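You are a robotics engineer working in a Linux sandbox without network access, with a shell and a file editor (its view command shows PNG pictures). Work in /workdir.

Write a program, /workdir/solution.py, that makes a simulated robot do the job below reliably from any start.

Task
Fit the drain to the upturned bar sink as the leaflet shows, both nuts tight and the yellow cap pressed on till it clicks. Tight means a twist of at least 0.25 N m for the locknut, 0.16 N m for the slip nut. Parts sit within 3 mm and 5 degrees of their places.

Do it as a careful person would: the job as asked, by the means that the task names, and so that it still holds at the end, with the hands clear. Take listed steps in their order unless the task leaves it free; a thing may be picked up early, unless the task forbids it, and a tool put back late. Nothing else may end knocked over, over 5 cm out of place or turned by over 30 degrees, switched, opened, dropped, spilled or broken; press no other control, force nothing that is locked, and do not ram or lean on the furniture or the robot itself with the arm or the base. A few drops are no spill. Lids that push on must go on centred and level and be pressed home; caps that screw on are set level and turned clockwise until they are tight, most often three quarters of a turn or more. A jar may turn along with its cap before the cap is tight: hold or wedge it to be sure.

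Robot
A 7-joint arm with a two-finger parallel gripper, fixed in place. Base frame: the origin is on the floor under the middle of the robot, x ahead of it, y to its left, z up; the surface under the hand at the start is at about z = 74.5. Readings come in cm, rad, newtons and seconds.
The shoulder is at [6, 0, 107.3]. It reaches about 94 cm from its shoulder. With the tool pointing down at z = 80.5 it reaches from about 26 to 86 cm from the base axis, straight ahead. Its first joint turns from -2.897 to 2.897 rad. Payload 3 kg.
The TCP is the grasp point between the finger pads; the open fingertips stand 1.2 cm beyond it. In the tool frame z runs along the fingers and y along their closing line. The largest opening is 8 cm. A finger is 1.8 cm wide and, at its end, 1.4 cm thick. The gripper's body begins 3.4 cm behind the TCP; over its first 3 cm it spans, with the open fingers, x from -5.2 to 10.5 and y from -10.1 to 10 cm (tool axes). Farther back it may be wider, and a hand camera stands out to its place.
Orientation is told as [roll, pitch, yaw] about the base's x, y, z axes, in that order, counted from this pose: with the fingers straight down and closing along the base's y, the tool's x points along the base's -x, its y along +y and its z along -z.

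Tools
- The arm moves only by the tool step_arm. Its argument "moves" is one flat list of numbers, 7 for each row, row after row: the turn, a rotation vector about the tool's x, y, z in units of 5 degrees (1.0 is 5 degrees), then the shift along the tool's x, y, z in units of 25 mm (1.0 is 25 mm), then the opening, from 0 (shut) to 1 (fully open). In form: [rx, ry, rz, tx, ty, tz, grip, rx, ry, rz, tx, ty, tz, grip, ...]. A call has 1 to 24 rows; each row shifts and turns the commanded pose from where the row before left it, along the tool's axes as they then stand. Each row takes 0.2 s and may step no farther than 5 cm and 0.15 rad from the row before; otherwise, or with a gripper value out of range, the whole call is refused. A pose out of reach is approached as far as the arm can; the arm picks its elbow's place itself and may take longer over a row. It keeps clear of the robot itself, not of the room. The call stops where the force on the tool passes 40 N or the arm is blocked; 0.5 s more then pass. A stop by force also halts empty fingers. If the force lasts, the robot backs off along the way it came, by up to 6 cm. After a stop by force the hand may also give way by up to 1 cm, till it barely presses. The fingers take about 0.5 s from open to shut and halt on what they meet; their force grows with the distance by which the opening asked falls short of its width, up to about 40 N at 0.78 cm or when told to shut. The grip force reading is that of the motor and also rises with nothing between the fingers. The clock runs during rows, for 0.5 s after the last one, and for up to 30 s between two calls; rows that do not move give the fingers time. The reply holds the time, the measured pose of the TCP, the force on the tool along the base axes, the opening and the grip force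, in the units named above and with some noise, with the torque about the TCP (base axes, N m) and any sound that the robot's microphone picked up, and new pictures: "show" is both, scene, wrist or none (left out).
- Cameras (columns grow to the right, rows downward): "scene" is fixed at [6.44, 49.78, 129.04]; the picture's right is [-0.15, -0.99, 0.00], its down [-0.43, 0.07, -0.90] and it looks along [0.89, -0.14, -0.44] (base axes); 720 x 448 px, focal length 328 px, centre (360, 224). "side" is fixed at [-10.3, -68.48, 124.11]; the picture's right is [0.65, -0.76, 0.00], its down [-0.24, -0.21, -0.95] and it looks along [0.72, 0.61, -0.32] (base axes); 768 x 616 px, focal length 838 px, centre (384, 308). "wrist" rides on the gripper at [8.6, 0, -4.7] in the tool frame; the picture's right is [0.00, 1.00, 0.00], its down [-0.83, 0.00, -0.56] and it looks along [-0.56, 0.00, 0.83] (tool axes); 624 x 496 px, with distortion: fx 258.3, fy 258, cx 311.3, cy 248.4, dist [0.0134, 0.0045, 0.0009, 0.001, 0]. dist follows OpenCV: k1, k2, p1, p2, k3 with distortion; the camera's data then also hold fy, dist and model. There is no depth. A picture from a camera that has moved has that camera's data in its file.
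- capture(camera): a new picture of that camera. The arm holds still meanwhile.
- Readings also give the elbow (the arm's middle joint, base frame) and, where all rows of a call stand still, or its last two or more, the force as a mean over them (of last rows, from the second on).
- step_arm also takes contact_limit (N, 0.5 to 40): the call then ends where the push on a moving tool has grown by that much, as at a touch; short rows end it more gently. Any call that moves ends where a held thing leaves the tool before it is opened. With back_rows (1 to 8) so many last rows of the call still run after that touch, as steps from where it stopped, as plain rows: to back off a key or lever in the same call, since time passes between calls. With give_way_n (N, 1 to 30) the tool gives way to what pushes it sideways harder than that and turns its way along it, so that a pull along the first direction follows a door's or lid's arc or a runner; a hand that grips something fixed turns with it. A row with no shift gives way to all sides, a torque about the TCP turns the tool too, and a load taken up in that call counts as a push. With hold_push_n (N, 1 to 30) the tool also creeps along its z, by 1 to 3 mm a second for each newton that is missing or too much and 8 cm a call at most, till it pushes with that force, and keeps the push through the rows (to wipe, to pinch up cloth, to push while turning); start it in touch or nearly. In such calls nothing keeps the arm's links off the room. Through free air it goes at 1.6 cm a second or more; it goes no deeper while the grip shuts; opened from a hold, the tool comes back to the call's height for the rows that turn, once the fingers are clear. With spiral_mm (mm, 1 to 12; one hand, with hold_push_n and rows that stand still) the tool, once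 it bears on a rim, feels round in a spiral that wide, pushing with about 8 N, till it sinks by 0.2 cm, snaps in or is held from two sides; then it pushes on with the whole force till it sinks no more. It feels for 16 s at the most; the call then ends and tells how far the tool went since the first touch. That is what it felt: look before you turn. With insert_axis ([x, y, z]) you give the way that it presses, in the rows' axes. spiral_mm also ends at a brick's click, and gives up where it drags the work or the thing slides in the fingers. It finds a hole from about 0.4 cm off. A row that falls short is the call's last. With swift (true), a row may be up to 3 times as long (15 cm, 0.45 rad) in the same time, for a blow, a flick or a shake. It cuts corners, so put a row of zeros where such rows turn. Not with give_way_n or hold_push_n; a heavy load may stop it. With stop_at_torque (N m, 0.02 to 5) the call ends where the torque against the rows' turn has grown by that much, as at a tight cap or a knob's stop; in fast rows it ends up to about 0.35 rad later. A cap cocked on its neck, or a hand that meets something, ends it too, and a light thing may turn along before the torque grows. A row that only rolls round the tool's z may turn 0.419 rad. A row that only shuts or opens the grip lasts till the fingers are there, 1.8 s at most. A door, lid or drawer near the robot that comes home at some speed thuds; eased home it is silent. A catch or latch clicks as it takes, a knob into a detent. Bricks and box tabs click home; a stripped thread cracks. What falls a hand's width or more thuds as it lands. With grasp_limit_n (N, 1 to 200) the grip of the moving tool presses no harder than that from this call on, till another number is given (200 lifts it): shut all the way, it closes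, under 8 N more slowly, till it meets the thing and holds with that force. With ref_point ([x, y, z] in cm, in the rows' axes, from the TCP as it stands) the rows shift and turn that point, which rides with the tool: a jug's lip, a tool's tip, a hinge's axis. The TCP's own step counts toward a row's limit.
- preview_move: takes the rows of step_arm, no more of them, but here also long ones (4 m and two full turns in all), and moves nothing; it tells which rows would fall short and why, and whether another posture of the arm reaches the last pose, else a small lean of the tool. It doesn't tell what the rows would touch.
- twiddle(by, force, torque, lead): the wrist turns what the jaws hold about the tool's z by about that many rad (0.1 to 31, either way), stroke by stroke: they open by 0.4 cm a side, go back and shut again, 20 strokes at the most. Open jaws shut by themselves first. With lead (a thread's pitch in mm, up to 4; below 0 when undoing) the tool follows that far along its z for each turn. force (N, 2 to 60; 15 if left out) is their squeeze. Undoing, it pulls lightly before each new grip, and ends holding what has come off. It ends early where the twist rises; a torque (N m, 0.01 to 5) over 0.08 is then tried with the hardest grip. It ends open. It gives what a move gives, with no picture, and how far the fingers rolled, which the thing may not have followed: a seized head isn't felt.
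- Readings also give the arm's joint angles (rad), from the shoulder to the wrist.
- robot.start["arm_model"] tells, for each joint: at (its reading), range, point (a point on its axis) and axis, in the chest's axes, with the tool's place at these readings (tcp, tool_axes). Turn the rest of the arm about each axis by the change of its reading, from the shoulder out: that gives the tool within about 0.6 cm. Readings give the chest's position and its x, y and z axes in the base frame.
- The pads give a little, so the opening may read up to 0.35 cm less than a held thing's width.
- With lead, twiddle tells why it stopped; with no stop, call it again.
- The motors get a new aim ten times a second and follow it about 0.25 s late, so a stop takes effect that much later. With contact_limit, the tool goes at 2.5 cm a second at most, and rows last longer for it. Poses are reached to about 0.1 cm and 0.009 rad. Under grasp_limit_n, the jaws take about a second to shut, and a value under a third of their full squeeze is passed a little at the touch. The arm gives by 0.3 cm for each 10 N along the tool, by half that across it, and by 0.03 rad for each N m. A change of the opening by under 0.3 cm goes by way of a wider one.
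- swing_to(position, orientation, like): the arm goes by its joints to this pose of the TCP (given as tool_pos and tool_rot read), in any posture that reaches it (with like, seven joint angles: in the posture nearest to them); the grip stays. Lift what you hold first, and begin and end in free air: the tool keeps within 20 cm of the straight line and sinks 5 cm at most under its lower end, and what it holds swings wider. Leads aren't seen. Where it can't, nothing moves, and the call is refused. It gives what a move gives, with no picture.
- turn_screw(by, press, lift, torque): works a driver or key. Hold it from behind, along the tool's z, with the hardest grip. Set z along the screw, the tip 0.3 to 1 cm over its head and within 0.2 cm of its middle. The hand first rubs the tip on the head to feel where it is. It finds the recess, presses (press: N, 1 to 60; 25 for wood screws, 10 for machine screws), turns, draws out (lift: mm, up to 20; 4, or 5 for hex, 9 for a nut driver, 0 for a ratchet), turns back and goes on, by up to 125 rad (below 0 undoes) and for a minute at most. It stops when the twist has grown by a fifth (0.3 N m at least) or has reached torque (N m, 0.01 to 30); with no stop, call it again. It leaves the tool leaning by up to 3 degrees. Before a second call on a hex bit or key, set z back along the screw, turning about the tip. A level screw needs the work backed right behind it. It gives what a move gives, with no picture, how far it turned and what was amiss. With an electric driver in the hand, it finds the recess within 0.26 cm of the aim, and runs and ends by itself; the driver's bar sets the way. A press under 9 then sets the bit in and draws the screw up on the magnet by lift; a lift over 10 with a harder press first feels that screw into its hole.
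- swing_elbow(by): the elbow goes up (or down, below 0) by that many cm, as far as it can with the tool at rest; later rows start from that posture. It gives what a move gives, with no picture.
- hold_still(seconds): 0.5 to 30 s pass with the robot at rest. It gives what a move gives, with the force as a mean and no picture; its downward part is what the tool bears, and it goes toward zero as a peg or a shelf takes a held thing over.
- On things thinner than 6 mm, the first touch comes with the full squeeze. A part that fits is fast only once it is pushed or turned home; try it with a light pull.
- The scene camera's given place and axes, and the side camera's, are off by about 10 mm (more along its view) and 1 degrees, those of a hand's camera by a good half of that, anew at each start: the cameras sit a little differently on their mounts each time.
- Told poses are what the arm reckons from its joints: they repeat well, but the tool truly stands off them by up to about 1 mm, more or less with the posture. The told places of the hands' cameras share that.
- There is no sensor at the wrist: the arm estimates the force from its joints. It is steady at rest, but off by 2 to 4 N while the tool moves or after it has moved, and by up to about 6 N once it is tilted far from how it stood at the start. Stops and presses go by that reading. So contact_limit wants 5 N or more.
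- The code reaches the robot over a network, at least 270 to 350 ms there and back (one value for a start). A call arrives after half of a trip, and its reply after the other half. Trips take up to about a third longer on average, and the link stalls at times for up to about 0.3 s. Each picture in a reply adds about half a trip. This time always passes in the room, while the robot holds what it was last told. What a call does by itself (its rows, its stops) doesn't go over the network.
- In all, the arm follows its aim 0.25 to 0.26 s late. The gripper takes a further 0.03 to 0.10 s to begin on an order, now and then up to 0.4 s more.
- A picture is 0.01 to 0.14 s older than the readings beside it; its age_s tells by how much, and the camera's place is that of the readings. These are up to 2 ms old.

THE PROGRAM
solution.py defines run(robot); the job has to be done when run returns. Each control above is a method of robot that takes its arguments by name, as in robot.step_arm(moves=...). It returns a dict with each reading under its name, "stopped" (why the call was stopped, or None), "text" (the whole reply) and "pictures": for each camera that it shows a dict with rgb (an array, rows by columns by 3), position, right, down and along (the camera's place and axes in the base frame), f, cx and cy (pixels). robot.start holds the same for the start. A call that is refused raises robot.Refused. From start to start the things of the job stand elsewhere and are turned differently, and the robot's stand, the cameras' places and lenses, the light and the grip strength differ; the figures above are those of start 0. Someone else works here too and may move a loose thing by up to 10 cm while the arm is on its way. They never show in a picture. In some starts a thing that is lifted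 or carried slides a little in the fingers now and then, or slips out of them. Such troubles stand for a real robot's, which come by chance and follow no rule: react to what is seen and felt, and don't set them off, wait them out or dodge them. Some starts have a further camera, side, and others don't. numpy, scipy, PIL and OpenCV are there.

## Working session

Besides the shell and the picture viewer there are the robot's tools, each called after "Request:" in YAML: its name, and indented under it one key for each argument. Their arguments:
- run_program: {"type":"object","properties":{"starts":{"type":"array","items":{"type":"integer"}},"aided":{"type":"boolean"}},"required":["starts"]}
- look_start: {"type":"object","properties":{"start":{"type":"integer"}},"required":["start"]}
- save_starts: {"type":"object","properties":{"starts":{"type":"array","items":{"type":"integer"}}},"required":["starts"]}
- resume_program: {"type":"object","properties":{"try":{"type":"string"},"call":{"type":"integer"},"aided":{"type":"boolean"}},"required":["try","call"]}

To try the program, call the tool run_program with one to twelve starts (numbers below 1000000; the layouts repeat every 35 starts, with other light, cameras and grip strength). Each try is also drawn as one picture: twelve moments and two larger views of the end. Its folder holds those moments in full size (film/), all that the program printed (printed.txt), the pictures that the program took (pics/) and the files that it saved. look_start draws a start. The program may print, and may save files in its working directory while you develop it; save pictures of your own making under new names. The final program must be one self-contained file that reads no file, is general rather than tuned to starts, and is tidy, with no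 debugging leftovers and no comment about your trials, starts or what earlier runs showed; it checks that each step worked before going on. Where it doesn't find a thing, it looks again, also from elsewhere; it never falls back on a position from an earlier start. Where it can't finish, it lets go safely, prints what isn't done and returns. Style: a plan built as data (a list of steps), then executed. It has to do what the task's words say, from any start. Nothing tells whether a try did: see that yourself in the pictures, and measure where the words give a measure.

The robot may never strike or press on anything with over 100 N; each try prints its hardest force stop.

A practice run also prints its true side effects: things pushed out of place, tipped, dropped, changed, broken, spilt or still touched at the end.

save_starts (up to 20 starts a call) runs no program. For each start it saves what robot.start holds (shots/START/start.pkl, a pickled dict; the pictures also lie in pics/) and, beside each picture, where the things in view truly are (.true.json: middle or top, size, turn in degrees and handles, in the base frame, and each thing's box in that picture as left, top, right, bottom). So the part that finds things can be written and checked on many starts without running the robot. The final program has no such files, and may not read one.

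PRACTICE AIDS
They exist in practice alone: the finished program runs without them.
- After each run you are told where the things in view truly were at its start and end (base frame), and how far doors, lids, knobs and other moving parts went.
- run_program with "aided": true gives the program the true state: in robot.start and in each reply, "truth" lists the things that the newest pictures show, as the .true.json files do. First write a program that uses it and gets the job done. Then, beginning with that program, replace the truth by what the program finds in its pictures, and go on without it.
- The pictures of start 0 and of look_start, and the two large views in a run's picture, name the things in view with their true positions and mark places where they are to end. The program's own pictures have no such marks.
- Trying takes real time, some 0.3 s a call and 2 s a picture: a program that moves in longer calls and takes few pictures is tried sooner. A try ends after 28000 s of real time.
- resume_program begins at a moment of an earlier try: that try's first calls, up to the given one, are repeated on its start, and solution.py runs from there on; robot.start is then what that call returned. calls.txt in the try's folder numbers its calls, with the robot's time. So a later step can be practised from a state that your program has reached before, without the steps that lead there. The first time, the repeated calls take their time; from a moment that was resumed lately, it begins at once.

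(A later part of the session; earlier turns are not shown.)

```bash
cd /workdir; cat src/j_hand.py src/f_parts.py
```

```text
# ---------------------------------------------------------------- taking and laying down

WALL = 2.58                              # from the gasket's middle to that of its wall
SLANTS = (0, 12, -12, 24, -24, 36, 48, -36, 60, -48, 72, 84, -60, -72, -84, *range(96, 265, 12))


@dataclass(frozen=True)
class Grasp:
    """A part between the fingers: its pose in the tool's frame has its y along the closing line."""
    tool: Pose
    hold: Pose
    opening: float
    slant: float                         # of the tool against the part's axis, in degrees
    shallow: bool                        # the fingertips stand on what the part lies on
    leeway: float
    cost: float


@dataclass(frozen=True)
class Slide:
    """A part that cannot be taken where it lies is drawn to where it can."""
    tool: Pose
    pull: np.ndarray
    end: Pose


class Hand:
    """Chooses grasps, takes parts up and lays them down."""

    def __init__(self, eye):
        self.eye, self.pilot, self.arm = eye, eye.pilot, eye.arm
        self.gripped = None              # the hold when the fingers shut, or after the part last slid

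    @property
    def room(self):
        return self.pilot.room

    def grasp_at(self, part, pose, yaw, slant, side):
        """The deepest grasp from this direction, or None."""
        pinch = Pose(np.array([0, side, part.pinch]), DOWN @ turn(Y * deg(slant)))
        pinch = pose @ Pose(np.zeros(3), turn(Z * deg(yaw))) @ pinch
        if pinch.axis[2] > -0.3 or not self.pilot.leeway(pinch.back(TIP)):
            return None
        for spare in (0.8,) if side else (2.2, 1.2, 0.7):
            opening = min(8.0, part.width + spare)
            fingers = np.vstack([*finger_points(opening), *finger_points(part.width)])
            for depth in np.arange(part.depth, -0.16, -0.08):
                tool = pinch.back(TIP - depth)
                if self.room.gap(tool(fingers), part) > (-0.06 if part.thin else 0.1):
                    break
            else:
                continue
            beside = min(1.0, self.room.gap(tool.back(1.0)(fingers), part))
            above = min(self.room.gap(tool.back(d)(hand_points(opening)), part) for d in (2.5, 5))
            body = min(1.5, above, self.room.gap(tool(HAND), part))
            if body > 0.5:
                leeway = min(4.0, self.pilot.leeway(tool), self.pilot.leeway(tool.back(5)))
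                cost = (4 * (part.depth - depth) - beside - body - 0.3 * spare + 3 / max(leeway, 0.1)
                        + 0.12 * norm(rotvec(self.arm.pose.R.T @ tool.R)))
                alike = pose @ Pose(np.zeros(3), turn(Z * deg(60 * round(yaw / 60) if part.flats else yaw)))
                return Grasp(tool, tool.inverse @ alike, opening, slant, part.thin and depth < 0.35, leeway, cost)
        return None

    def best_grasp(self, part, pose, yaws, slants, leeway):
        sides = (-WALL, WALL) if part is GASKET else (0,)
        grasps = filter(None, (self.grasp_at(part, pose, *way) for way in grid(yaws, slants, sides)))
        return min((grasp for grasp in grasps if grasp.leeway > leeway), key=lambda grasp: grasp.cost, default=None)

    def tilt_left(self, part, slant):
        """How near to upright a part that is held at this slant can be laid on flat ground, in degrees."""
        hold = Pose(Z * part.pinch, DOWN @ turn(Y * deg(slant))).back(TIP - min(part.depth, 0.8)).inverse
        for tilt in sorted(range(-180, 180, 12), key=abs):
            tool = Pose(np.zeros(3), DOWN @ turn(Y * deg(slant + tilt)))
            if tool.axis[2] < -0.1 and tool(HAND)[:, 2].min() > tool(hold(part.hull))[:, 2].min() + 0.6:
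                return tilt
        return 180

    def choose(self, part, pose, slants=SLANTS):
        """The best grasp that the arm reaches, straight if it can be; or None."""
        for slant in sorted(slants, key=lambda slant: abs(self.tilt_left(part, slant))):
            grasp = self.best_grasp(part, pose, range(0, 360, 60 if part.flats else 15), [slant], 1.3)
            if grasp:
                return grasp
        if part is GASKET or slants is not SLANTS:
            return None
        by_the_tips = replace(part, pinch=max(part.pinch, part.height - 0.9), depth=0.1, width=2 * part.radius)
        with self.room.supposing(without=[part]):
            return self.best_grasp(by_the_tips, pose, range(0, 360, 10), range(6, 73, 6), 0.7)

    def is_handy(self, part, pose):
        """Whether the part, alone there, can be taken straight even when the tailpiece stands on the drain."""
        with self.room.supposing(without=PARTS, stack=SEATS[CAP].entry):
            return self.choose(part, pose, slants=(0,)) is not None

    def shifts(self, part, pose):
        """Level shifts that take the part, past everything, to where it can be taken; the best first."""
        room, hull, middle = self.room, pose(part.hull), pose(part.middle)
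        level = align(pose.axis, Z) @ pose.R if angle(pose.axis, Z) < deg(50) else pose.R
        shifts = np.array([length * turn(Z * deg(way))[:, 0] for length, way in grid((4, 6, 8, 11), range(0, 360, 15))])
        cost = (np.linalg.norm(middle + shifts - self.arm.chain.shoulder, axis=1) + np.linalg.norm(shifts, axis=1) / 2
                - np.minimum(room.gaps(middle + shifts + 6 * Z, part), 6))
        ends = []
        for shift in shifts[np.argsort(cost)]:
            swept = hull + np.linspace(0, 1, 11)[:, None, None] * shift
            ground = room.ground(swept[..., :2])
            if (np.ptp(ground[-1]) == 0 and abs(ground[-1, 0] - hull[:, 2].min()) < 0.4
                    and ground.max() <= ground[0].max()
                    and min(block.distance(np.vstack(swept[1:])).min() for block in room.obstacles(part)) > 0.3):
                ends.append((shift, np.r_[(middle + shift)[:2], ground[-1, 0] + part.height / 2]))
        for slants in (SLANTS[:3], SLANTS):
            for shift, end in ends:
                with room.supposing(without=PARTS):
                    grasp = self.choose(part, Pose(end - level @ part.middle, level), slants)
                if grasp:
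                    yield shift

    def margin(self, tool, part):
        """What the shut hand has to spare at this pose, with its tips in the part."""
        leeway = self.pilot.leeway(tool) - 0.3
        if leeway < 0:
            return leeway
        return min(leeway, self.room.gap(tool.shifted(Z * 0.8)(hand_points(0)), part), self.room.gap(tool(HAND)))

    def plan_slide(self, part, pose):
        """How to hook a corner of the shut fingertips into the part and draw it along; or None."""
        middle, fingers, hooks = pose(part.middle), np.vstack(finger_points(0)), []
        point = np.r_[middle[:2], max(middle[2] + part.height / 2 - 0.6, self.room.ground(middle[:2]))]
        for yaw, slant, roll in np.radians(grid(range(-80, 81, 10), range(0, 61, 6), range(0, 360, 10))):
            attitude = turn(Z * (self.arm.chain.bearing(point) + yaw)) @ DOWN @ turn(Y * -slant) @ turn(Z * roll)
            tips = fingers @ attitude.T
            tool = Pose(point - tips[tips[:, 2] < tips[:, 2].min() + 0.05].mean(0), attitude)
            margin = self.margin(tool, part)
            if margin > 0.4:
                hooks.append((abs(slant - deg(25)) - margin, tool))
        for shift in self.shifts(part, pose) if hooks else ():
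            pull = shift + unit(shift) * max(part.core[0] - 1.0, 0)
            for _, tool in sorted(hooks, key=lambda hook: hook[0])[:200]:
                if all(self.margin(step, part) > 0.4
                       for step in tool.towards(tool.shifted(pull), 2.0) + [tool.shifted(Z * 3)]):
                    return Slide(tool, pull, pose.shifted(shift))
        return None

    def way_to(self, part, pose):
        """The best grasp, or else slide, and the neighbour that has to go first to make room; each may be None."""
        others = {other: place for other, place in self.room.parts.items()
                  if other is not part and not other.thin and norm(place.p - pose.p) < 20}
        for slants, sliding in (((0,), False), (SLANTS, False), (SLANTS, True)):
            for other in (None, *sorted(others, key=lambda other: norm(others[other].p - pose.p))):
                with self.room.supposing(without=[other]):
                    way = self.plan_slide(part, pose) if sliding else self.choose(part, pose, slants)
                if way and (not other or self.choose(other, others[other], slants)):
                    return way, other
        return None, None

    def slide(self, part, way):
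        arm = self.arm
        self.pilot.travel(way.tool.shifted(Z * 3 + way.pull / 4))
        arm.grip(0, 10)
        arm.settle(way.tool.shifted(Z * 1.2))
        if arm.feel(way.tool.shifted(-Z * 0.1)):
            arm.nudge(-Z * 0.08)
        arm.follow(arm.pose.towards(arm.pose.shifted(way.pull), 0.5), contact_limit=9)
        arm.go(arm.pose.shifted(Z * 4), step=1.5)
        arm.grip(8.0, rest=0)
        self.room.parts[part] = way.end

    def take(self, part, grasp):
        """Go to the part, see that it is still there, grip it and lift it a little."""
        arm = self.arm
        self.pilot.travel(grasp.tool.back(5))
        arm.grip(grasp.opening, rest=1)
        seen = fit([self.eye.shoot()], part, grasp.tool @ grasp.hold,
                   (0.2, 0.2, 0.04, 0.015, 0.015, 0.03), (8, 5, 3, 2, 2))
        if seen.quality < 0.4:
            raise Setback(f"the {part.name} is no longer where it was seen")
        goal = grasp.tool.shifted(seen.pose(part.middle) - (grasp.tool @ grasp.hold)(part.middle))
        hold = goal.inverse @ seen.pose
        arm.settle(goal.back(TIP + 0.4 - hold(part.hull)[:, 2].min()))
        self.descend(goal, grasp.shallow)
        hold = arm.pose.inverse @ seen.pose
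        if part is GASKET and grasp.shallow:
            arm.nudge(0.05 * goal.axis)
            arm.grip(0.4, part.force, rest=4)
        else:
            arm.grip(0, part.force, rest=5)
        if not part.width - 0.35 < arm.width < part.width + 1.0:
            arm.grip(grasp.opening)
            raise Setback(f"the fingers missed the {part.name}")
        self.gripped = Pose(hold.p * [1, 0, 1] + grasp.hold.p * Y, hold.R)
        arm.held, arm.hold = part, self.gripped
        del self.room.parts[part]

    def descend(self, goal, to_touch):
        """Creep down along the tool, to the goal or to the ground just under it."""
        deepest = goal.back(-0.25 if to_touch else 0)
        for _ in range(3):
            touched = self.arm.feel(deepest)
            short = (deepest.p - self.arm.pose.p) @ goal.axis
            if to_touch and not touched and short > 0.1:
                self.arm.nudge(-short * goal.axis)
            if not touched or short < 0.2 + 0.25 * to_touch:
                return
        raise Setback("the fingers met something on their way down")

    def lift(self, height=4.0):
        self.arm.go(self.arm.pose.shifted(Z * 0.8), step=0.4)
        self.arm.go(self.arm.pose.shifted(Z * (height - 0.8)), step=1.6)

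    def measure(self, view):
        """See how the part now sits in the fingers."""
        arm, part = self.arm, self.arm.held
        guess, spread = view.tool @ self.gripped, (0.2, 0.04, 0.12, 0.01, 0.03, 0.01)
        if part is GASKET:
            spread = (0.3, 0.15, 0.2, 0.1, 0.1, 0.01)
        found = fit([view], part, guess, spread, (8, 5, 3, 2, 2))
        if found.quality < 0.7:
            rough = home_in([view], part, guess, (0.4, 0.05, 0.4, spread[3], 0.2, 0), (10, 7, 5, 3, 2, 1))
            slid = fit([view], part, rough, spread)
            if slid.quality > found.quality + 0.2:
                found, self.gripped = slid, view.tool.inverse @ slid.pose
        if found.quality < 0.35 or arm.width < part.width - 0.35:
            raise Setback(f"the {part.name} is not in the fingers as it should be")
        arm.hold = view.tool.inverse @ found.pose

    @property
    def slant(self):
        """Of the tool against the held part's axis, in degrees."""
        return math.degrees(math.atan2(self.arm.hold.axis[0], -self.arm.hold.axis[2]))

    def holding_at(self, foot, tilt=0):
        """A tool pose in reach that has the held part there, with little turn of the wrist; or None."""
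        attitudes = [turn(Z * deg(yaw)) @ DOWN @ turn(Y * deg(self.slant + tilt)) for yaw in range(0, 360, 15)]
        for attitude in sorted(attitudes, key=lambda attitude: norm(rotvec(self.arm.pose.R.T @ attitude))):
            tool = Pose(foot - attitude @ self.arm.hold.p, attitude)
            if self.room.gap(tool(HAND)) > 0.5 and self.pilot.reaches(tool, tool.shifted(Z * 5)):
                return tool
        return None

    def free_spots(self, part, for_tool=None):
        """Level places near the jig with room round them, the nearest and easiest first."""
        spots = self.room.jig(grid(np.arange(-20, 11, 2.0), np.arange(-28, 29, 2.0), [0]))
        spots[:, 2] = self.room.ground(spots[:, :2])
        rim = self.room.ground(spots[:, None, :2] + circle(part.radius + 1.5, 0, 0.7)[0][:, :2])
        spots = spots[(rim == spots[:, 2:]).all(1) & (spots[:, 2] < PEG)]
        crowding = np.maximum(8 - self.room.gaps(spots + Z * 8), 0)
        for other, pose in self.room.parts.items():
            crowding += np.maximum(11 - np.linalg.norm(spots - pose(other.middle), axis=1), 0)
        for point in (for_tool.back(d).p for d in (0, 6, 12)) if for_tool else ():
            crowding += np.maximum(14 - np.linalg.norm(spots - point, axis=1), 0)
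        reach = np.linalg.norm((spots - self.arm.chain.shoulder)[:, :2], axis=1)
        cost = (np.linalg.norm(spots - self.arm.pose.p, axis=1) + 8 * crowding
                + 3 * np.maximum(reach - 68, 0) + 3 * np.maximum(42 - reach, 0))
        return spots[np.argsort(cost)]

    def lay_down(self, for_tool=None):
        """Lay the held part on a free spot, as upright as the hand allows, and out of that tool pose's way."""
        arm, part = self.arm, self.arm.held
        first, more = self.tilt_left(part, self.slant), -math.copysign(12, self.slant)
        for tilt in (first, first + more, first + 2 * more):
            lowest = (part.hull @ turn(Y * deg(tilt)).T)[:, 2].min()
            for spot in self.free_spots(part, for_tool)[:40]:
                tool = self.holding_at(spot - Z * lowest, tilt)
                if tool and self.is_handy(part, Pose(spot)):
                    self.pilot.travel(tool.shifted(Z * 4))
                    with suppress(Setback):
                        self.measure(self.eye.shoot())
                    points = np.vstack([arm.hold(part.hull), *finger_points(arm.width)])
                    goal = arm.pose.shifted(Z * (spot[2] - arm.pose(points)[:, 2].min()))
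                    arm.go(goal.shifted(Z * 0.8), step=1.5)
                    arm.feel(goal.shifted(-Z * 0.15))
                    return self.let_go()
        raise Failure(f"there is no place to lay the {part.name} down")

    def leaning_place(self, middle):
        """A step close by on which the gasket would lean so that it can be taken deeply."""
        room = self.room
        steps = [(u + 3.9 * math.cos(a), v + 3.9 * math.sin(a), PEG + 0.15)
                 for u, v in PEGS[:1] for a in np.radians(np.arange(30, 211, 5))]
        steps += [(u, v, BOARD) for u in (-14.9, 14.9) for v in range(-28, 29, 2) if abs(v) > 17]
        steps += [(u, v, BOARD) for u in range(-10, 11, 2) for v in (-32.4, 32.4)]
        places = room.jig(np.array(steps))
        cost = (np.linalg.norm(places - middle, axis=1) + np.abs((places - middle) @ self.arm.pose.R[:, 1]) / 4
                - 3 * np.minimum(room.gaps(places + 5 * Z), 4))
        places = places[np.argsort(cost)]
        for place, *leaning in zip(places, *resting_poses(room, GASKET, places[:, :2], np.eye(3))):
            grasp = norm(place - middle) > 2.0 and self.choose(GASKET, Pose(*leaning), slants=(0,))
            if grasp and not grasp.shallow:
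                return place
        return places[0]

    def lean_gasket(self):
        """Shift the barely held gasket onto a step; if it slips on the way, it is looked for there."""
        arm = self.arm
        middle = (arm.pose @ arm.hold).p
        goal = arm.pose.shifted(self.leaning_place(middle) - middle)
        with suppress(Slipped):
            arm.go(arm.pose.shifted(Z * 0.4), step=0.2)
            if norm(goal.p - arm.pose.p) < 4.5:
                arm.go(goal.at_height(arm.pose.p[2]), step=1.0)
                arm.go(goal.shifted(-Z * 0.25), step=0.25)
            else:
                self.lift(2.0)
                self.pilot.travel(goal.shifted(Z * 2.0))
                arm.feel(goal)
        self.let_go()

    def let_go(self, back=5.0):
        """Open the fingers, and draw them away."""
        arm, part = self.arm, self.arm.held
        self.room.parts[part] = arm.pose @ arm.hold
        arm.grip(1.6 if part is GASKET else min(8.0, arm.width + 1.8), rest=3)
        arm.held = None
        arm.go(arm.pose.back(1.5), step=0.75)
        arm.go(arm.pose.back(back - 1.5), step=2.5)
        arm.grip(8.0, rest=0)


# ---------------------------------------------------------------- the things of the job

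@dataclass(frozen=True, eq=False)
class Part:
    """A part as it stands the right way up, with its origin in the middle of its foot."""
    name: str
    shape: Shape
    radius: float
    height: float
    core: tuple                          # a circle inside its material: radius, height
    tint: tuple                          # its hues (see View), and how far they may be off
    width: float = 0.0                   # between the fingers
    pinch: float = 0.0                   # the height at which they take it
    depth: float = 0.0                   # how far their tips should go beyond that
    force: float = 0.0
    either_way_up: bool = False
    flats: bool = False

    @property
    def middle(self):
        return Z * self.height / 2

    @property
    def thin(self):
        return self.height < 0.5

    @property
    def hull(self):
        return np.vstack([circle(self.radius, z, 0.5)[0] for z in (0, self.height / 2, self.height)])


def ring(inner, outer, height):
    return Shape(rims=((inner, height), (outer, height), (inner, 0.0), (outer, 0.0)),
                 solids=((inner, outer, 0.0, height),))


# The sink, from the middle of its bottom: two pads, the label and the foot of the boss.
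MARKINGS = Shape(rims=((3.87, 0.0),),
                 lines=(rectangle(-5.0, 5.0, 4.6, 7.0, 0.06) + rectangle(-5.0, 5.0, -7.0, -4.6, 0.06)
                        + rectangle(-6.71, -4.89, -3.51, 3.51, 0.03)))
BARE_DRAIN = Shape(rims=((1.27, 3.86), (1.83, 3.97), (1.92, 2.45), (2.33, 2.3), (2.33, 0.53)),
                   walls=((1.92, 2.45, 3.7), (2.33, 0.53, 2.3)),
                   solids=((1.27, 1.92, 2.2, 3.86), (1.27, 2.33, 0.0, 2.3)))
DRAIN_AND_PIPE = BARE_DRAIN + Shape(solids=((0.0, 1.5, 4.0, 12.6),))
MARKINGS_ROUND = BARE_DRAIN + Shape(rims=MARKINGS.rims)
PEG_TOPS = Shape(lines=sum((polygon([tuple(p) for p in circle(2.2, PEG + 0.15 - SINK, 1.1)[0] + [u, v, 0]])
                            for u, v in PEGS), ()))
LEAFLET = Shape(lines=tuple(((u, 16, z - SINK), (u, 44, z - SINK)) for u, z in ((17.4, 74.8), (32.4, 100.85))))
BARE_SINK = Part("sink", MARKINGS + BARE_DRAIN, 4.0, 0.0, (5.8, 0.0), ((0.02, 0.0, 0.0), (0.15, 0.2, 2.0)))
SINK_IN_JIG = replace(BARE_SINK, shape=BARE_SINK.shape + PEG_TOPS)

GASKET = Part("rubber gasket", ring(2.4, 2.91, 0.3), 2.9, 0.3, (2.64, 0.15),
              ((0.04, 0.01, -0.8), (0.2, 0.2, 0.45)), width=0.57, pinch=0.15, depth=0.6, force=15,
              either_way_up=True)
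FRICTION_RING = Part("friction ring", ring(2.4, 2.93, 0.2), 2.9, 0.2, (2.66, 0.1),
                     ((0.64, 0.15, -0.2), (0.28, 0.25, 1.0)), width=5.8, pinch=0.1, depth=0.48, force=10,
                     either_way_up=True)
LOCKNUT = Part("locknut",
               Shape(rims=((2.38, 1.0), (2.38, 0.0)), lines=hexagon(5.71, 1.0) + hexagon(5.71, 0.0),
                     solids=((2.38, 2.95, 0.0, 1.0),)),
               3.2, 1.0, (2.62, 0.5), ((0.05, 0.07, 0.0), (0.16, 0.24, 1.2)),
               width=5.68, pinch=0.55, depth=0.38, force=20, either_way_up=True, flats=True)
WASHER = Part("flanged washer",
              Shape(rims=((1.07, 1.15), (1.28, 1.15), (1.39, 0.28), (1.67, 0.18), (1.67, 0.0), (1.07, 0.0)),
                    walls=((1.36, 0.35, 1.1),), solids=((1.07, 1.36, 0.0, 1.15), (1.07, 1.67, 0.0, 0.18))),
              1.66, 1.15, (1.22, 0.55), ((-0.35, -0.43, -0.4), (0.3, 0.3, 1.2)),
              width=2.67, pinch=0.75, depth=0.33, force=10)
TAILPIECE = Part("tailpiece",
                 Shape(rims=((1.41, 8.46), (1.55, 8.46), (1.88, 0.16)), walls=((1.57, 0.25, 8.4),),
                       solids=((1.41, 1.56, 0.0, 8.46),)),
                 1.85, 8.5, (1.5, 4.2), ((0.15, 0.2, -0.3), (0.5, 0.6, 3.0)),
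                 width=3.15, pinch=6.8, depth=1.18, force=15)
SLIP_NUT = Part("slip nut",
                Shape(rims=((1.64, 1.78), (2.26, 1.78), (2.44, -0.02), (2.0, 0.0)), walls=((2.44, 0.05, 1.65),),
                      solids=((1.64, 2.3, 1.5, 1.78), (2.0, 2.4, 0.0, 1.65))),
                2.4, 1.8, (2.05, 1.4), ((0.04, 0.06, 0.2), (0.13, 0.17, 0.7)),
                width=4.75, pinch=0.95, depth=0.53, force=25)
CAP = Part("yellow cap",
           Shape(rims=((1.93, 1.6), (1.92, 0.0), (1.6, 0.0)), walls=((1.92, 0.0, 1.6),),
                 solids=((0.0, 1.92, 1.4, 1.6), (1.6, 1.92, 0.0, 1.6))),
           1.93, 1.7, (1.4, 1.1), ((0.15, 0.95, 0.0), (0.25, 0.42, 1.2)),
           width=3.8, pinch=0.85, depth=0.53, force=30)
PARTS = (FRICTION_RING, WASHER, CAP, GASKET, SLIP_NUT, LOCKNUT, TAILPIECE)    # the plainest to see first


@dataclass(frozen=True)
class Seat:
    """Where a part goes, by the heights of its foot."""
    entry: float                         # where it first meets what is there
    let_go: float
    rest: float                          # where it then lies
    play: float                          # how much higher it may stop, or lie
    off: float                           # how far it may lie from the drain's axis
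    tilt: float
    on: Part = None                      # what it is aimed at, if not the drain


SEATS = {
    GASKET: Seat(DRAIN, DRAIN + 0.3, BOSS, 2.6, 0.8, deg(40)),
    FRICTION_RING: Seat(DRAIN, BOSS + 0.5, BOSS + 0.3, 2.2, 0.8, deg(40)),
    LOCKNUT: Seat(DRAIN, BOSS + 1.75, BOSS + 1.4, 0.6, 0.3, deg(6)),
    WASHER: Seat(DRAIN, DRAIN - 0.13, DRAIN - 0.15, 0.35, 0.17, deg(6)),
    TAILPIECE: Seat(DRAIN + 1.0, DRAIN + 0.1, DRAIN + 0.1, 0.5, 0.4, deg(4), WASHER),
    SLIP_NUT: Seat(DRAIN + 8.6, DRAIN + 4.1, DRAIN - 0.4, 0.8, 0.3, deg(7), TAILPIECE),
    CAP: Seat(DRAIN + 8.6, DRAIN + 7.35, DRAIN + 7.3, 0.4, 0.4, deg(6), TAILPIECE),
}
LOCKNUT_HOME = BOSS + 0.5                # the heights of the nuts' feet when they are screwed down
SLIP_NUT_HOME = DRAIN - 1.1
```

```bash
cd /workdir; cat src/d_view.py src/e_shape.py src/g_find.py; cat dev/harness.py
```

```text
# ---------------------------------------------------------------- pictures

BINS = 12                                # directions in which edges are told apart


def camera_pose(picture):
    axes = np.array([picture["right"], picture["down"], picture["along"]], float).T
    return Pose(np.array(picture["position"], float), Rotation.from_matrix(axes).as_matrix())


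def sample(image, pixels):
    """The image's values at fractional pixels (column, row), of any shape."""
    flat = pixels.reshape(-1, 2)
    padded = np.zeros(((len(flat) // 1024 + 1) * 1024, 2), np.float32)
    padded[:len(flat)] = flat
    values = cv2.remap(image, padded.reshape(-1, 1024, 2), None, cv2.INTER_LINEAR, borderMode=cv2.BORDER_REPLICATE)
    return values.reshape(len(padded), -1)[:len(flat)].reshape(pixels.shape[:-1] + image.shape[2:])


class View:
    """A picture of the wrist camera, with its lens, its place and its edges."""

    def __init__(self, picture, tool, width, trim, room=None):
        self.picture, self.tool, self.trim, self.room = picture, tool, trim, room
        self.told = camera_pose(picture)
        self.rgb = np.ascontiguousarray(picture["rgb"])
        self.size = np.array(self.rgb.shape[1::-1])
        r, g, b = cv2.split(cv2.GaussianBlur(np.sqrt(self.rgb.astype(np.float32) + 8), (0, 0), 0.8))
        grey = (r + g + b) / 3
        self.tones = cv2.merge([grey, 1.2 * (r - g), 1.2 * (g - b)])
        self.hues = 2 * np.log(cv2.merge([r / g, g / b, grey / np.median(grey)]))
        self.free = np.pad(np.ones(self.size[::-1] - 8, bool), 4)
        self.maps = {}
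        self.screen = None               # a shape that hides what is behind it, and its origin
        for finger in finger_points(width):
            self.blank(tool(finger))

    def blank(self, points):
        """Leave out what these points, as a solid, hide."""
        hidden = np.zeros(self.free.shape, np.uint8)
        cv2.fillConvexPoly(hidden, cv2.convexHull(self.project(points).astype(np.int32)), 1)
        self.free &= cv2.dilate(hidden, np.ones((7, 7), np.uint8)) == 0

    @property
    def eye(self):
        return self.told @ Pose(self.trim[:3], turn(self.trim[3:6]))

    def project(self, points):
        eye, lens = self.eye, self.picture
        local = (points - eye.p) @ eye.R
        depth = np.maximum(local[..., 2], 0.3)
        x, y = np.clip(local[..., 0] / depth, -3, 3), np.clip(local[..., 1] / depth, -3, 3)
        k1, k2, p1, p2, k3 = lens["dist"]
        r2 = x * x + y * y
        radial = 1 + r2 * (k1 + r2 * (k2 + r2 * k3))
        u = x * radial + 2 * p1 * x * y + p2 * (r2 + 2 * x * x)
        v = y * radial + p1 * (r2 + 2 * y * y) + 2 * p2 * x * y
        return np.stack([lens["f"] * u + lens["cx"], lens["fy"] * v + lens["cy"]], -1) - 0.5

    def sees(self, points):
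        """Which points lie in or about the picture, near enough and not behind the sink."""
        seen = ((np.abs(self.project(points) - self.size / 2) < self.size / 2 + 20).all(-1)
                & (np.linalg.norm(points - self.eye.p, axis=-1) < (48 if self.room else 70)))
        if self.room:
            seen[seen] = self.room.in_sight(self.eye.p, points[seen] + 0.5 * Z)
        return seen

    def shows(self, points, pixels):
        """Which of n x m points, at these pixels, are not hidden."""
        shown = self.free[self.cells(pixels)]
        if self.screen:
            shape, origin = self.screen
            shown = shown & ~shape.hides(points - origin, (self.eye.p - origin)[None])
        return shown

    def cells(self, pixels):
        """Row and column indices of pixels, held inside the picture."""
        whole = np.clip(np.rint(pixels), 0, self.size - 1).astype(int)
        return whole[..., 1], whole[..., 0]

    def edges(self, slack):
        """For each direction: how clear an edge there is within slack pixels, in per cent."""
        if slack not in self.maps:
            gx, gy = (cv2.Sobel(self.tones, cv2.CV_32F, *order, scale=1 / 8) for order in ((1, 0), (0, 1)))
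            xx, xy, yy = (gx * gx).sum(2), (gx * gy).sum(2), (gy * gy).sum(2)
            strength = np.sqrt(np.hypot(xx - yy, 2 * xy))
            clear = strength ** 2 / (strength ** 2 + 0.12 ** 2)
            doubled = np.arctan2(2 * xy, xx - yy)
            disc = cv2.getStructuringElement(cv2.MORPH_ELLIPSE, (2 * slack + 1,) * 2)
            layers = np.zeros((BINS, *clear.shape), np.int8)
            for k in range(BINS):
                layer = clear * np.maximum(np.cos(doubled - math.tau * k / BINS), 0) ** 3
                layer = cv2.GaussianBlur(cv2.dilate(layer, disc), (0, 0), 0.4 + 0.6 * slack)
                layers[k] = np.rint(100 * (layer - 0.6 * cv2.blur(layer, (31, 31))))
            self.maps = dict([*self.maps.items(), (slack, layers)][-4:])
        return self.maps[slack]


# ---------------------------------------------------------------- shapes and how they look

def circle(radius, z, spacing):
    a = np.linspace(0, math.tau, max(12, round(math.tau * radius / spacing)), endpoint=False)
    return (np.c_[radius * np.cos(a), radius * np.sin(a), np.full(len(a), z)],
            np.c_[-np.sin(a), np.cos(a), np.zeros(len(a))])


def segment(a, b, spacing):
    a, b = np.array(a, float), np.array(b, float)
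    n = max(1, round(norm(b - a) / spacing))
    return a + (b - a) * ((np.arange(n) + 0.5) / n)[:, None], np.tile(unit(b - a), (n, 1))


def polygon(corners):
    return tuple(zip(corners, corners[1:] + corners[:1]))


def rectangle(u0, u1, v0, v1, z):
    return polygon([(u0, v0, z), (u1, v0, z), (u1, v1, z), (u0, v1, z)])


def hexagon(flats, z):
    r = flats / math.sqrt(3)
    return polygon([(r * math.cos(deg(a)), r * math.sin(deg(a)), z) for a in range(0, 360, 60)])


@dataclass(frozen=True, eq=False)
class Shape:
    """A thing round its z axis, by the edges that it shows in a picture."""
    rims: tuple = ()                     # circles: radius, height
    walls: tuple = ()                    # cylinders, seen by their flanks: radius, from, to
    lines: tuple = ()                    # straight edges: from, to
    solids: tuple = ()                   # tubes that hide what is behind: inner, outer, from, to

    def __add__(self, other):
        return Shape(self.rims + other.rims, self.walls + other.walls,
                     self.lines + other.lines, self.solids + other.solids)

    def outline(self, eyes, spacing):
        """For each of n eyes: m points on the edges, their directions, and which are seen."""
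        fixed = [circle(*rim, spacing) for rim in self.rims] + [segment(*line, spacing) for line in self.lines]
        points, along = ([np.tile(np.vstack(part), (len(eyes), 1, 1))] for part in zip(*fixed))
        bearing, distance = np.arctan2(eyes[:, 1], eyes[:, 0]), np.hypot(eyes[:, 0], eyes[:, 1])
        shown = [np.ones(points[0].shape[:2], bool)]
        for radius, low, high in self.walls:
            flank = segment(Z * low, Z * high, 1.3 * spacing)[0]
            for side in (-1, 1):
                a = bearing + side * np.arccos(radius / np.maximum(distance, radius))
                points.append(radius * np.c_[np.cos(a), np.sin(a), 0 * a][:, None] + flank)
                along.append(np.tile(Z, points[-1].shape[:2] + (1,)))
                shown.append(np.repeat(distance[:, None] > radius + 0.15 * np.abs(eyes[:, 2:]), len(flank), 1))
        points = np.concatenate(points, 1)
        return points, np.concatenate(along, 1), np.concatenate(shown, 1) & ~self.hides(points, eyes)

    def hides(self, points, eyes):
        rays = eyes[:, None] - points
        rise = np.where(np.abs(rays[..., 2]) < 1e-6, 1e-6, rays[..., 2])
        a = (rays[..., :2] ** 2).sum(-1) + 1e-9
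        b = (rays[..., :2] * points[..., :2]).sum(-1)
        c = (points[..., :2] ** 2).sum(-1)
        hidden = np.zeros(points.shape[:2], bool)
        for inner, outer, low, high in self.solids:
            t0, t1 = (low + 0.03 - points[..., 2]) / rise, (high - 0.03 - points[..., 2]) / rise
            t0, t1 = np.maximum(np.minimum(t0, t1), 0), np.minimum(np.maximum(t0, t1), 1)
            near, start, end = (a * t * t + 2 * b * t + c for t in (np.clip(-b / a, t0, t1), t0, t1))
            hidden |= (t1 > t0) & (near < (outer - 0.04) ** 2) & (np.maximum(start, end) > (inner + 0.04) ** 2)
        return hidden


def drawn(view, shape, places, turns, spacing):
    """The shape's edges in a view, for n poses: points, pixels, their normals, which are seen."""
    eyes = np.einsum("ni,nij->nj", view.eye.p - places, turns)
    points, along, seen = shape.outline(eyes, spacing)
    world = points @ turns.transpose(0, 2, 1) + places[:, None]
    pixels = view.project(world)
    along = view.project(world + 0.02 * along @ turns.transpose(0, 2, 1)) - pixels
    normals = along[..., ::-1] * [-1, 1] / (np.linalg.norm(along, axis=-1, keepdims=True) + 1e-9)
    return points, pixels, normals, seen & view.shows(world, pixels)


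def support(views, shape, places, turns, slack, spacing):
    """How well the pictures bear out the shape's edges, for each of n poses; about 0 to 0.8."""
    total, count = np.zeros(len(places)), np.zeros(len(places))
    for view in views:
        for some in batches(len(places), 500):
            some = some[view.sees(places[some])]
            if len(some):
                _, pixels, normals, seen = drawn(view, shape, places[some], turns[some], spacing)
                bins = np.rint(np.arctan2(normals[..., 1], normals[..., 0]) * BINS / math.pi).astype(int) % BINS
                total[some] += (view.edges(slack)[(bins, *view.cells(pixels))] * seen).sum(1, dtype=np.float32)
                count[some] += seen.sum(1)
    return total / 100 / (count + 3 / spacing)


def nearest_edges(view, pixels, normals, reach):
    """How far along each normal the picture's edge lies, and how clear it is."""
    steps = np.arange(-reach - 1, reach + 1.01, 0.5)
    line = pixels[:, None] + steps[:, None] * normals[:, None]
    beside = (normals[:, ::-1] * [-1, 1])[:, None]
    profile = sum(sample(view.tones, line + k * beside) for k in (-1, 0, 1)) / 3
    slope = np.linalg.norm(profile[:, 2:] - profile[:, :-2], axis=-1)
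    before, here, after = slope[:, :-2], slope[:, 1:-1], slope[:, 2:]
    clear = here ** 2 / (here ** 2 + 0.12 ** 2) * ((here >= before) & (here > after))
    best = np.argmax(clear * here ** 0.3 * np.exp(-(steps[2:-2] / reach) ** 2), 1)
    before, here, after, clear = (v[np.arange(len(best)), best] for v in (before, here, after, clear))
    return steps[2:-2][best] + 0.25 * (before - after) / np.minimum(before - 2 * here + after, -1e-6), clear


def refine(views, scene, spread, reaches=(5, 3, 3, 2, 2, 2)):
    """Least squares on the edges.  scene(x) gives the shapes with their poses for the
    unknowns x, which are about 0 with the given spread.  Returns x and, for each bit
    of edge, how clearly it was found in its place."""
    spread = np.array(spread, float)
    x = np.zeros(len(spread))
    for reach in reaches:
        marks, offsets, clears = [], [], []
        for k, (shape, pose) in enumerate(scene(x)):
            for view in views:
                *all_of, seen = drawn(view, shape, pose.p[None], pose.R[None], 0.2)
                points, pixels, normals = (v[seen] for v in all_of)
                if len(points) and view.sees(pose.p[None])[0]:
                    offset, clear = nearest_edges(view, pixels, normals, reach)
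                    marks.append((k, view, points, pixels, normals))
                    offsets.append(offset)
                    clears.append(clear)
        if not marks:
            return x, np.zeros(0)
        offset, clear = np.concatenate(offsets), np.concatenate(clears)
        columns = []
        for small in np.eye(len(x)) * 1e-3:
            moved = scene(x + small)
            columns.append(np.concatenate([((view.project(moved[k][1](points)) - pixels) * normals).sum(1) / 1e-3
                                           for k, view, points, pixels, normals in marks]))
        jacobian, step = np.array(columns).T, np.zeros(len(x))
        for scale in (reach / 2, reach / 3, reach / 4, reach / 4):
            weighted = jacobian.T * (0.3 * clear / (1 + ((offset - jacobian @ step) / scale) ** 2))
            step = np.linalg.solve(weighted @ jacobian + np.diag(spread ** -2), weighted @ offset - x / spread ** 2)
        x = x + step
    scene(x)
    return x, clear * (np.abs(offset - jacobian @ step) < 1.0)


# ---------------------------------------------------------------- finding things in pictures

def likeness(views, part, places, turns):
    """How like the part's colour the pictures are where it would be, for n poses; 0 to 1."""
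    total, count = np.zeros(len(places)), np.zeros(len(places))
    core = circle(*part.core, part.core[0] / 2)[0]
    for view in views:
        for some in batches(len(places), 4000):
            some = some[view.sees(places[some] + turns[some] @ part.middle)]
            points = core @ turns[some].transpose(0, 2, 1) + places[some, None]
            pixels = view.project(points)
            off = (((sample(view.hues, pixels) - part.tint[0]) / part.tint[1]) ** 2).sum(-1)
            free = view.shows(points, pixels)
            total[some] += (free / (1 + off ** 2)).sum(1)
            count[some] += free.sum(1)
    return total / np.maximum(count, 1)


def merit(views, part, places, turns, slack, spacing):
    """Edges and colour together, for n poses."""
    scores, colour = np.zeros(len(places)), likeness(views, part, places, turns)
    likely = np.flatnonzero(colour > 0.12)
    scores[likely] = support(views, part.shape, places[likely], turns[likely], slack, spacing)
    return scores * (0.4 + 0.6 * colour)


def peaks(places, scores, count, apart):
    """Indices of the best scores that lie apart."""
    scores, best = scores.copy(), []
    while len(best) < count and len(scores) and scores.max() > 0.03:
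        best.append(scores.argmax())
        scores[np.linalg.norm(places - places[best[-1]], axis=1) < apart] = 0
    return best


def varied(part, pose, x):
    """The pose shifted by x[:3] and turned by x[3:], in the part's own axes and about its middle."""
    return pose.turned(pose.R @ x[3:], pose(part.middle)).shifted(pose.R @ x[:3])


def home_in(views, part, pose, spread, slacks=(4, 3, 2, 2, 1)):
    """Draw poses round the guess, and narrow down on the best of them."""
    random = np.random.default_rng(0)
    mean, root = np.zeros(6), np.diag(spread)
    for slack in slacks:
        x = mean + random.standard_normal((400, 6)) @ root.T
        x[0] = mean
        turns = pose.R @ Rotation.from_rotvec(x[:, 3:]).as_matrix()
        places = pose(part.middle + x[:, :3]) - turns @ part.middle
        best = x[np.argsort(-merit(views, part, places, turns, slack, part.radius / 4))[:20]]
        mean = best[:8].mean(0)
        root = np.linalg.cholesky(np.cov(best.T) + np.diag((0.08 * np.array(spread)) ** 2 + 1e-9))
    return varied(part, pose, mean)


@dataclass(frozen=True)
class Fit:
    pose: Pose
    quality: float                       # the share of the edges found, less for a wrong colour
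    evidence: float                      # edges found against edges missed


def fit(views, part, guess, spread=(0.3, 0.3, 0.3, 0.15, 0.15, 0.15), reaches=(4, 3, 2, 2, 2)):
    x, found = refine(views, lambda x: [(part.shape, varied(part, guess, x))], spread, reaches)
    pose = varied(part, guess, x)
    found = found * min(1, 0.3 + 1.2 * likeness(views, part, pose.p[None], pose.R[None])[0])
    return Fit(pose, found.sum() / (len(found) + 4), float((found - 0.4).sum()))


def upended(part, pose):
    return pose.turned(pose.R[:, 0] * math.pi, pose(part.middle))


def best_of(fits):
    return max(fits, key=lambda one: one.evidence)


def fit_widely(views, part, guesses):
    """The best fit near any of the guesses, with the part either way up."""
    swing = 0.4 / max(part.radius, part.height / 2)
    spread = (0.4, 0.4, 0.3, swing, swing, 0.25 * part.flats)
    if not part.either_way_up:
        guesses = guesses + [upended(part, guess) for guess in guesses]
    found = best_of(fit(views, part, start) for guess in guesses
                    for start in (guess, home_in(views, part, guess, spread)))
    if part.either_way_up and found.pose.axis[2] < 0:
        return replace(found, pose=upended(part, found.pose))
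    return found


def grounded(views, room, part, found):
    """The fit, corrected to lie flat on the ground if that agrees with the pictures."""
    up, middle = Z * np.sign(found.pose.axis[2]), found.pose(part.middle)
    height = room.ground(part.hull[:, :2] + middle[:2]).max() + part.height / 2
    if angle(found.pose.axis, up) > deg(8) or abs(middle[2] - height) > 0.8:
        return found
    level = align(found.pose.axis, up) @ found.pose.R
    guess = Pose(np.r_[middle[:2], height] - level @ part.middle, level)
    flat = fit(views, part, guess, (0.3, 0.3, 0.03, 0.002, 0.002, 0.1), (8, 5, 3, 2, 2))
    return flat if flat.quality > 0.85 * found.quality else found


def lowered(room, part, spots, attitude):
    """The height of the part's middle when it is let down, so turned, over each spot."""
    hull = (part.hull - part.middle) @ attitude.T
    return np.concatenate([(room.ground(spots[some, None] + hull[:, :2]) - hull[:, 2]).max(1)
                           for some in batches(len(spots), 1000)])


def resting_poses(room, part, spots, attitude):
    """Places and turns of the part lying at the spots, flat or leaning on a step."""
    heights, turns = lowered(room, part, spots, attitude), np.tile(attitude, (len(spots), 1, 1))
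    astride = np.flatnonzero(heights - room.ground(spots) > ((part.hull - part.middle) @ attitude[2]).max() + 0.2)
    if part.height < part.radius:
        for tilt, way in grid(np.radians([8, 15, 22, 29, 36, 43]), np.radians(np.arange(0, 360, 45))):
            leaning = turn(room.jig.R @ [math.cos(way), math.sin(way), 0] * tilt) @ attitude
            lower = lowered(room, part, spots[astride], leaning)
            better = lower < heights[astride]
            heights[astride[better]], turns[astride[better]] = lower[better], leaning
    return np.c_[spots, heights] - turns @ part.middle, turns


def attitudes(part, fallen):
    """How the part may lie: the right way up, or else on its head or its side."""
    if not fallen:
        return [turn(Z * deg(a)) for a in ((0, 20, 40) if part.flats else (0,))]
    sides = [turn(Z * deg(a)) @ turn(X * math.pi / 2) for a in range(0, 180, 15)]
    return ([] if part.either_way_up else [turn(X * math.pi)]) + ([] if part.thin else sides)


def candidates(views, room, part, spots):
    """Fits of the part at the most likely of the spots, best first."""
    for other, pose in room.parts.items():
        if other is not part:
            spots = spots[np.linalg.norm(spots - pose(other.middle)[:2], axis=1) > other.radius + 0.5]
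    fits = []
    for fallen in (False, True):
        poses = [resting_poses(room, part, spots, attitude) for attitude in attitudes(part, fallen)]
        if poses and not any(one.quality > 0.65 and one.evidence > 40 for one in fits):
            places, turns = (np.concatenate(column) for column in zip(*poses))
            scores = merit(views, part, places, turns, 3, part.radius / 4)
            for k in peaks(places + turns @ part.middle, scores, 3, 2.5):
                found = fit_widely(views, part, [Pose(places[k], turns[k])])
                if found.quality > 0.42 and room.could_carry(found.pose(part.hull)):
                    fits.append(found)
    return sorted(fits, key=lambda one: -one.evidence)


def spot_sink(view):
    """The best fit of the sink in its jig to one picture, or None."""
    spots = grid(np.arange(-10, 95, 0.7), np.arange(-90, 90, 0.7), [SINK])
    level = np.tile(np.eye(3), (len(spots), 1, 1))
    grey = likeness([view], SINK_IN_JIG, spots, level) > 0.5
    spots, level = spots[grey], level[grey]
    spots = spots[peaks(spots, support([view], MARKINGS_ROUND, spots, level, 2, 0.6), 25, 1.0)]
    if not len(spots):
        return None
    yaws = np.array([turn(Z * deg(a)) for a in range(0, 360, 4)])
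    places, turns = np.repeat(spots, len(yaws), 0), np.tile(yaws, (len(spots), 1, 1))
    best = merit([view], SINK_IN_JIG, places, turns, 3, 0.8).argmax()
    return fit([view], SINK_IN_JIG, Pose(places[best], turns[best]), (0.5, 0.5, 0.5, 0.005, 0.005, 0.05))


def spot_leaflet(views, sink):
    """The frame in which the leaflet's foot and top edge lie as in LEAFLET, or None."""
    shifts, yaws = grid(np.arange(-9, 9, 0.25), np.radians(np.arange(-8, 9))).T
    places, turns = sink(shifts[:, None] * X), sink.R @ Rotation.from_rotvec(yaws[:, None] * Z).as_matrix()
    scores = support(views, LEAFLET, places, turns, 2, 1.0)
    return Pose(places[scores.argmax()], turns[scores.argmax()]).at_height(0) if scores.max() > 0.42 else None


def calibrate(views, trim, guess):
    """Find the sink, and how the camera truly sits (trim), from pictures all round the drain."""
    marks = np.vstack([np.array(MARKINGS.lines)[:, 0], Z * 4])
    seen = []
    for view in views:
        alone = home_in([view], BARE_SINK, guess, (1.0, 1.0, 0.7, 0.01, 0.01, 0.03), (12, 8, 6, 4, 3, 2, 1))
        seen.append(view.project(alone(marks)))
        view.maps.clear()

    def scene(x):
        trim[:] = x[4:]
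        return [(BARE_SINK.shape, guess.turned(Z * x[3], guess.p).shifted(x[:3]))]

    def misfit(x):
        points = scene(x)[0][1](marks)
        return np.r_[np.ravel([view.project(points) - pixels for view, pixels in zip(views, seen)]) / 2, x / spread]

    spread = np.array([1.5, 1.5, 1.0, 0.05, 0.5, 0.5, 0.5, 0.01, 0.01, 0.01])
    rough = least_squares(misfit, np.zeros(10), loss="cauchy", f_scale=2.0, x_scale=spread).x
    x, found = refine(views, lambda x: scene(rough + x), spread, (6, 4, 3, 3, 2, 2, 2))
    return Fit(scene(rough + x)[0][1], found.mean(), float((found - 0.45).sum()))

# ================= DEV HARNESS =================
import os, pickle, time, sys, traceback, builtins
OUT = open('out.txt', 'w', buffering=1)
DEV = dict(truth={}, calls=0, t=0, views=[], job=None, tag='', states={}, setbacks=0, joints=[])
def say(*a): builtins.print(f"[{DEV['calls']}]", *a, file=OUT)
class Abort(BaseException): pass
pp = lambda p: p and (p.p, p.R)
def print(*a):
    if a[-1] == 'skip': return
    say('##', *a); job = DEV['job']
    if str(a[0]).startswith('Done'):
        DEV['states'][DEV['calls']] = dict(done=a[1], sink=pp(job.scout.sink), jig=pp(job.room.jig), leaflet=pp(job.room.leaflet), stack=job.room.stack, trim=job.eye.trim.copy(), mount=pp(job.eye.mount), start=DEV['start'],
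            parts={p.name: pp(x) for p, x in job.room.parts.items()}, fitted={p.name: pp(x) for p, x in job.scout.fitted.items()}, clicked=job.arm.clicks - job.clicks_before_cap)
        pickle.dump(DEV['states'], open('states.pkl', 'wb'))
    else:
        builtins.print(*a); DEV['setbacks'] += 1
        if DEV['setbacks'] > MAX_SETBACKS: raise Abort
MAX_SETBACKS, MAX_TIME, RESUME, EXPERIMENT = 7, 1700, None, None
def tru(part): return DEV['truth'].get(part.name.replace('yellow', 'test') if part.name != 'sink' else 'bar sink')
def r2(v): return np.round(np.asarray(v, float), 2).tolist()
def versus(part, pose):
    t = tru(part); s = f"{r2(pose(part.middle))} tilt {math.degrees(angle(pose.axis, Z)):.1f}"
    return s + (f" ERR {r2(pose(part.middle) - t['centre'])} truetilt {t['tilt']}" if t else '')
class Spy:
    def __init__(s, robot): s._r = robot; s.start = robot.start; s.Refused = robot.Refused
    def __getattr__(s, name):
        def call(**k):
            r = getattr(s._r, name)(**k); DEV['calls'] += 1
            for t in r.get('truth') or []: DEV['truth'][t['name']] = t
            if name != 'capture':
                DEV['t'] = r['time']
                if r['time'] > MAX_TIME: raise Abort
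                job = DEV['job']; q = np.array(r['joint angles']); DEV['joints'].append((DEV['calls'], q, r['tool_pos'], r['tool_rot']))
                if job and job.room and job.room.gap(job.arm.chain.links(q)) < 7.5 or 'out of reach' in r['text']: say('  LINKGAP %.1f' % (job.room.gap(job.arm.chain.links(q)) if job.room else 99), r2(q))
                extra = [l[:110] for l in r['text'].split('\n') if l and not l.startswith(('time', 'tool_', 'ft_force', 'wrist_t', 'width', 'grasp_f', 'joint an', 'elbow', 'chest', 'joints allow', 'stops so far', 'mean force'))]
                extra = ['TOUCH' if 'changed by as much' in l else l for l in extra]
                if extra or 'grasp_limit_n' in k or name == 'hold_still':
                    say('  .', name[:5], r['tool_pos'], 'F', r['ft_force'], 'Tz', r['wrist_torque'][2], 'w', r['width'], *extra)
            return r
        return call
def wrap(cls, name, after=None, before=None):
    f = getattr(cls, name) if cls else globals()[name]
    def g(*a, **k):
        if before: before(*a, **k)
        r = f(*a, **k)
        if after: after(r, *a, **k)
        return r
    if cls: setattr(cls, name, g)
    else: globals()[name] = g
def keep(v, eye):
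    job = DEV['job']; tag = '/'.join(f.name for f in traceback.extract_stack()[-7:-2] if f.name not in ('g', 'look_at', 'shoot'))
    pic = {k: x for k, x in v.picture.items() if k != 'rgb'}
    DEV['views'].append(dict(tag=tag, call=DEV['calls'], pic=pic, tool=pp(v.tool), width=eye.arm.width, png=cv2.imencode('.png', v.rgb[..., ::-1])[1], truth=list(DEV['truth'].values()), trim=eye.trim.copy(),
        held=eye.arm.held and eye.arm.held.name, hold=pp(eye.arm.hold), sink=pp(job.scout.sink), jig=job.room and pp(job.room.jig), stack=job.room and job.room.stack,
        parts=job.room and {p.name: pp(x) for p, x in job.room.parts.items()}, fitted={p.name: pp(x) for p, x in job.scout.fitted.items()}))
wrap(Eye, 'shoot', keep)
def restore(r, job, robot):
    DEV['job'] = job
    if RESUME:
        e, by = DEV['state'], {p.name: p for p in PARTS}
        job.arm.read(robot._r.start if 'joint angles' in robot._r.start else robot.hold_still(seconds=0.5)); job.eye.mount = Pose(*e['mount']); job.eye.trim[:] = e['trim']
        job.pilot.room = Room(Pose(*e['jig'])); job.scout.sink = Pose(*e['sink']); job.room.leaflet = Pose(*e.get('leaflet', pp(job.room.leaflet))); job.room.stack = e['stack']; job.arm.clicks = e['clicked']; job.clicks_before_cap = 0
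        job.room.parts = {by[k]: Pose(*v) for k, v in e['parts'].items()}; job.scout.fitted = {by[k]: Pose(*v) for k, v in e['fitted'].items()}
        for i in range([s[0] for s in PLAN].index(e['done']) + 1): PLAN[i] = ('skip', lambda job: None)
        DEV['calls'] = RESUME[1]
    if EXPERIMENT: EXPERIMENT(job); raise Abort
wrap(Job, '__init__', restore)
wrap(None, 'calibrate', lambda r, v, trim, g: say('calib', len(v), 'q %.2f' % r.quality, r2(r.pose.p), tru(BARE_SINK) and tru(BARE_SINK)['centre'], r2(trim)))
wrap(None, 'spot_leaflet', lambda r, v, s: say('leaflet', r and (r2(r([26.85, 31, 0])), round(math.degrees(rotvec(r.R)[2]) - 90)), {k: DEV['truth'].get('drain leaflet', {}).get(k) for k in ('centre', 'yaw')}))
wrap(None, 'fit', lambda r, v, p, *a, **k: DEV.update(fit=r))
wrap(None, 'fit_widely', lambda r, v, p, *a, **k: DEV.update(wide=r))
wrap(None, 'candidates', lambda r, v, room, p, s: say('cands', p.name, *[f"| {f.quality:.2f}/{f.evidence:.0f} {versus(p, f.pose)}" for f in r[:2]]))
wrap(Scout, 'inspect', lambda r, s, p, g: say('inspect', p.name, 'q %.2f' % DEV['wide'].quality, versus(p, r) if r else 'NONE ' + versus(p, DEV['wide'].pose)))
wrap(Scout, 'sink_in', lambda r, s, v: say('sink q %.2f' % DEV['fit'].quality, r2(r.p), tru(BARE_SINK) and tru(BARE_SINK)['centre'][:2]))
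wrap(Hand, 'take', before=lambda h, p, g: say('take', p.name, r2(g.tool.p), 'slant', g.slant, 'shallow', g.shallow, 'open', round(g.opening, 1), 'tooltilt %.0f' % math.degrees(angle(g.tool.axis, -Z))))
wrap(Hand, 'descend', before=lambda h, g, to_touch: say('recheck q %.2f' % DEV['fit'].quality, r2(g.p)))
wrap(Hand, 'measure', lambda r, h, v: say('hold q %.2f' % DEV['fit'].quality, r2(h.arm.hold.p), r2(h.arm.hold.axis), versus(h.arm.held, v.tool @ h.arm.hold)))
wrap(Job, 'aim', lambda r, j, v, p: say('aim q %.2f' % DEV['fit'].quality, r2(r)))
wrap(Hand, 'let_go', before=lambda h, **k: say('let go', h.arm.held.name, 'foot', r2((h.arm.pose @ h.arm.hold).p)))
_run = run
def run(robot):
    t0 = time.process_time()
    spy = Spy(robot)
    if RESUME: DEV['state'] = pickle.load(open(f'/workdir/runs/{RESUME[0]}/states.pkl', 'rb'))[RESUME[1]]; spy.start = DEV['state']['start']
    DEV['start'] = {k: v for k, v in spy.start.items() if k != 'pictures'}
    DEV['start']['pictures'] = {'wrist': {k: v for k, v in spy.start['pictures']['wrist'].items() if k != 'rgb'}}
    try: _run(spy)
    except Abort: say('ABORT'); builtins.print('ABORT')
    except Exception: say('CRASH', traceback.format_exc()); builtins.print('CRASH')
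    say('END sim %.0f s, cpu %.0f s, pics %d' % (DEV['t'], time.process_time() - t0, len(DEV['views'])))
    pickle.dump(DEV['views'], open('log.pkl', 'wb')); pickle.dump(DEV['joints'], open('joints.pkl', 'wb'))
_tw = Job.twists
def twists(job, arc):
    got = []
    try:
        for t in _tw(job, arc): got.append(t); yield t
    finally: say('twists mean %.2f' % np.mean(got), got, 'grip', job.arm.reply['grasp_force'])
Job.twists = twists
wrap(Hand, 'slide', before=lambda h, p, w: say('slide', p.name, r2(w.tool.p), r2(w.tool.axis), 'pull', r2(w.pull)))
```

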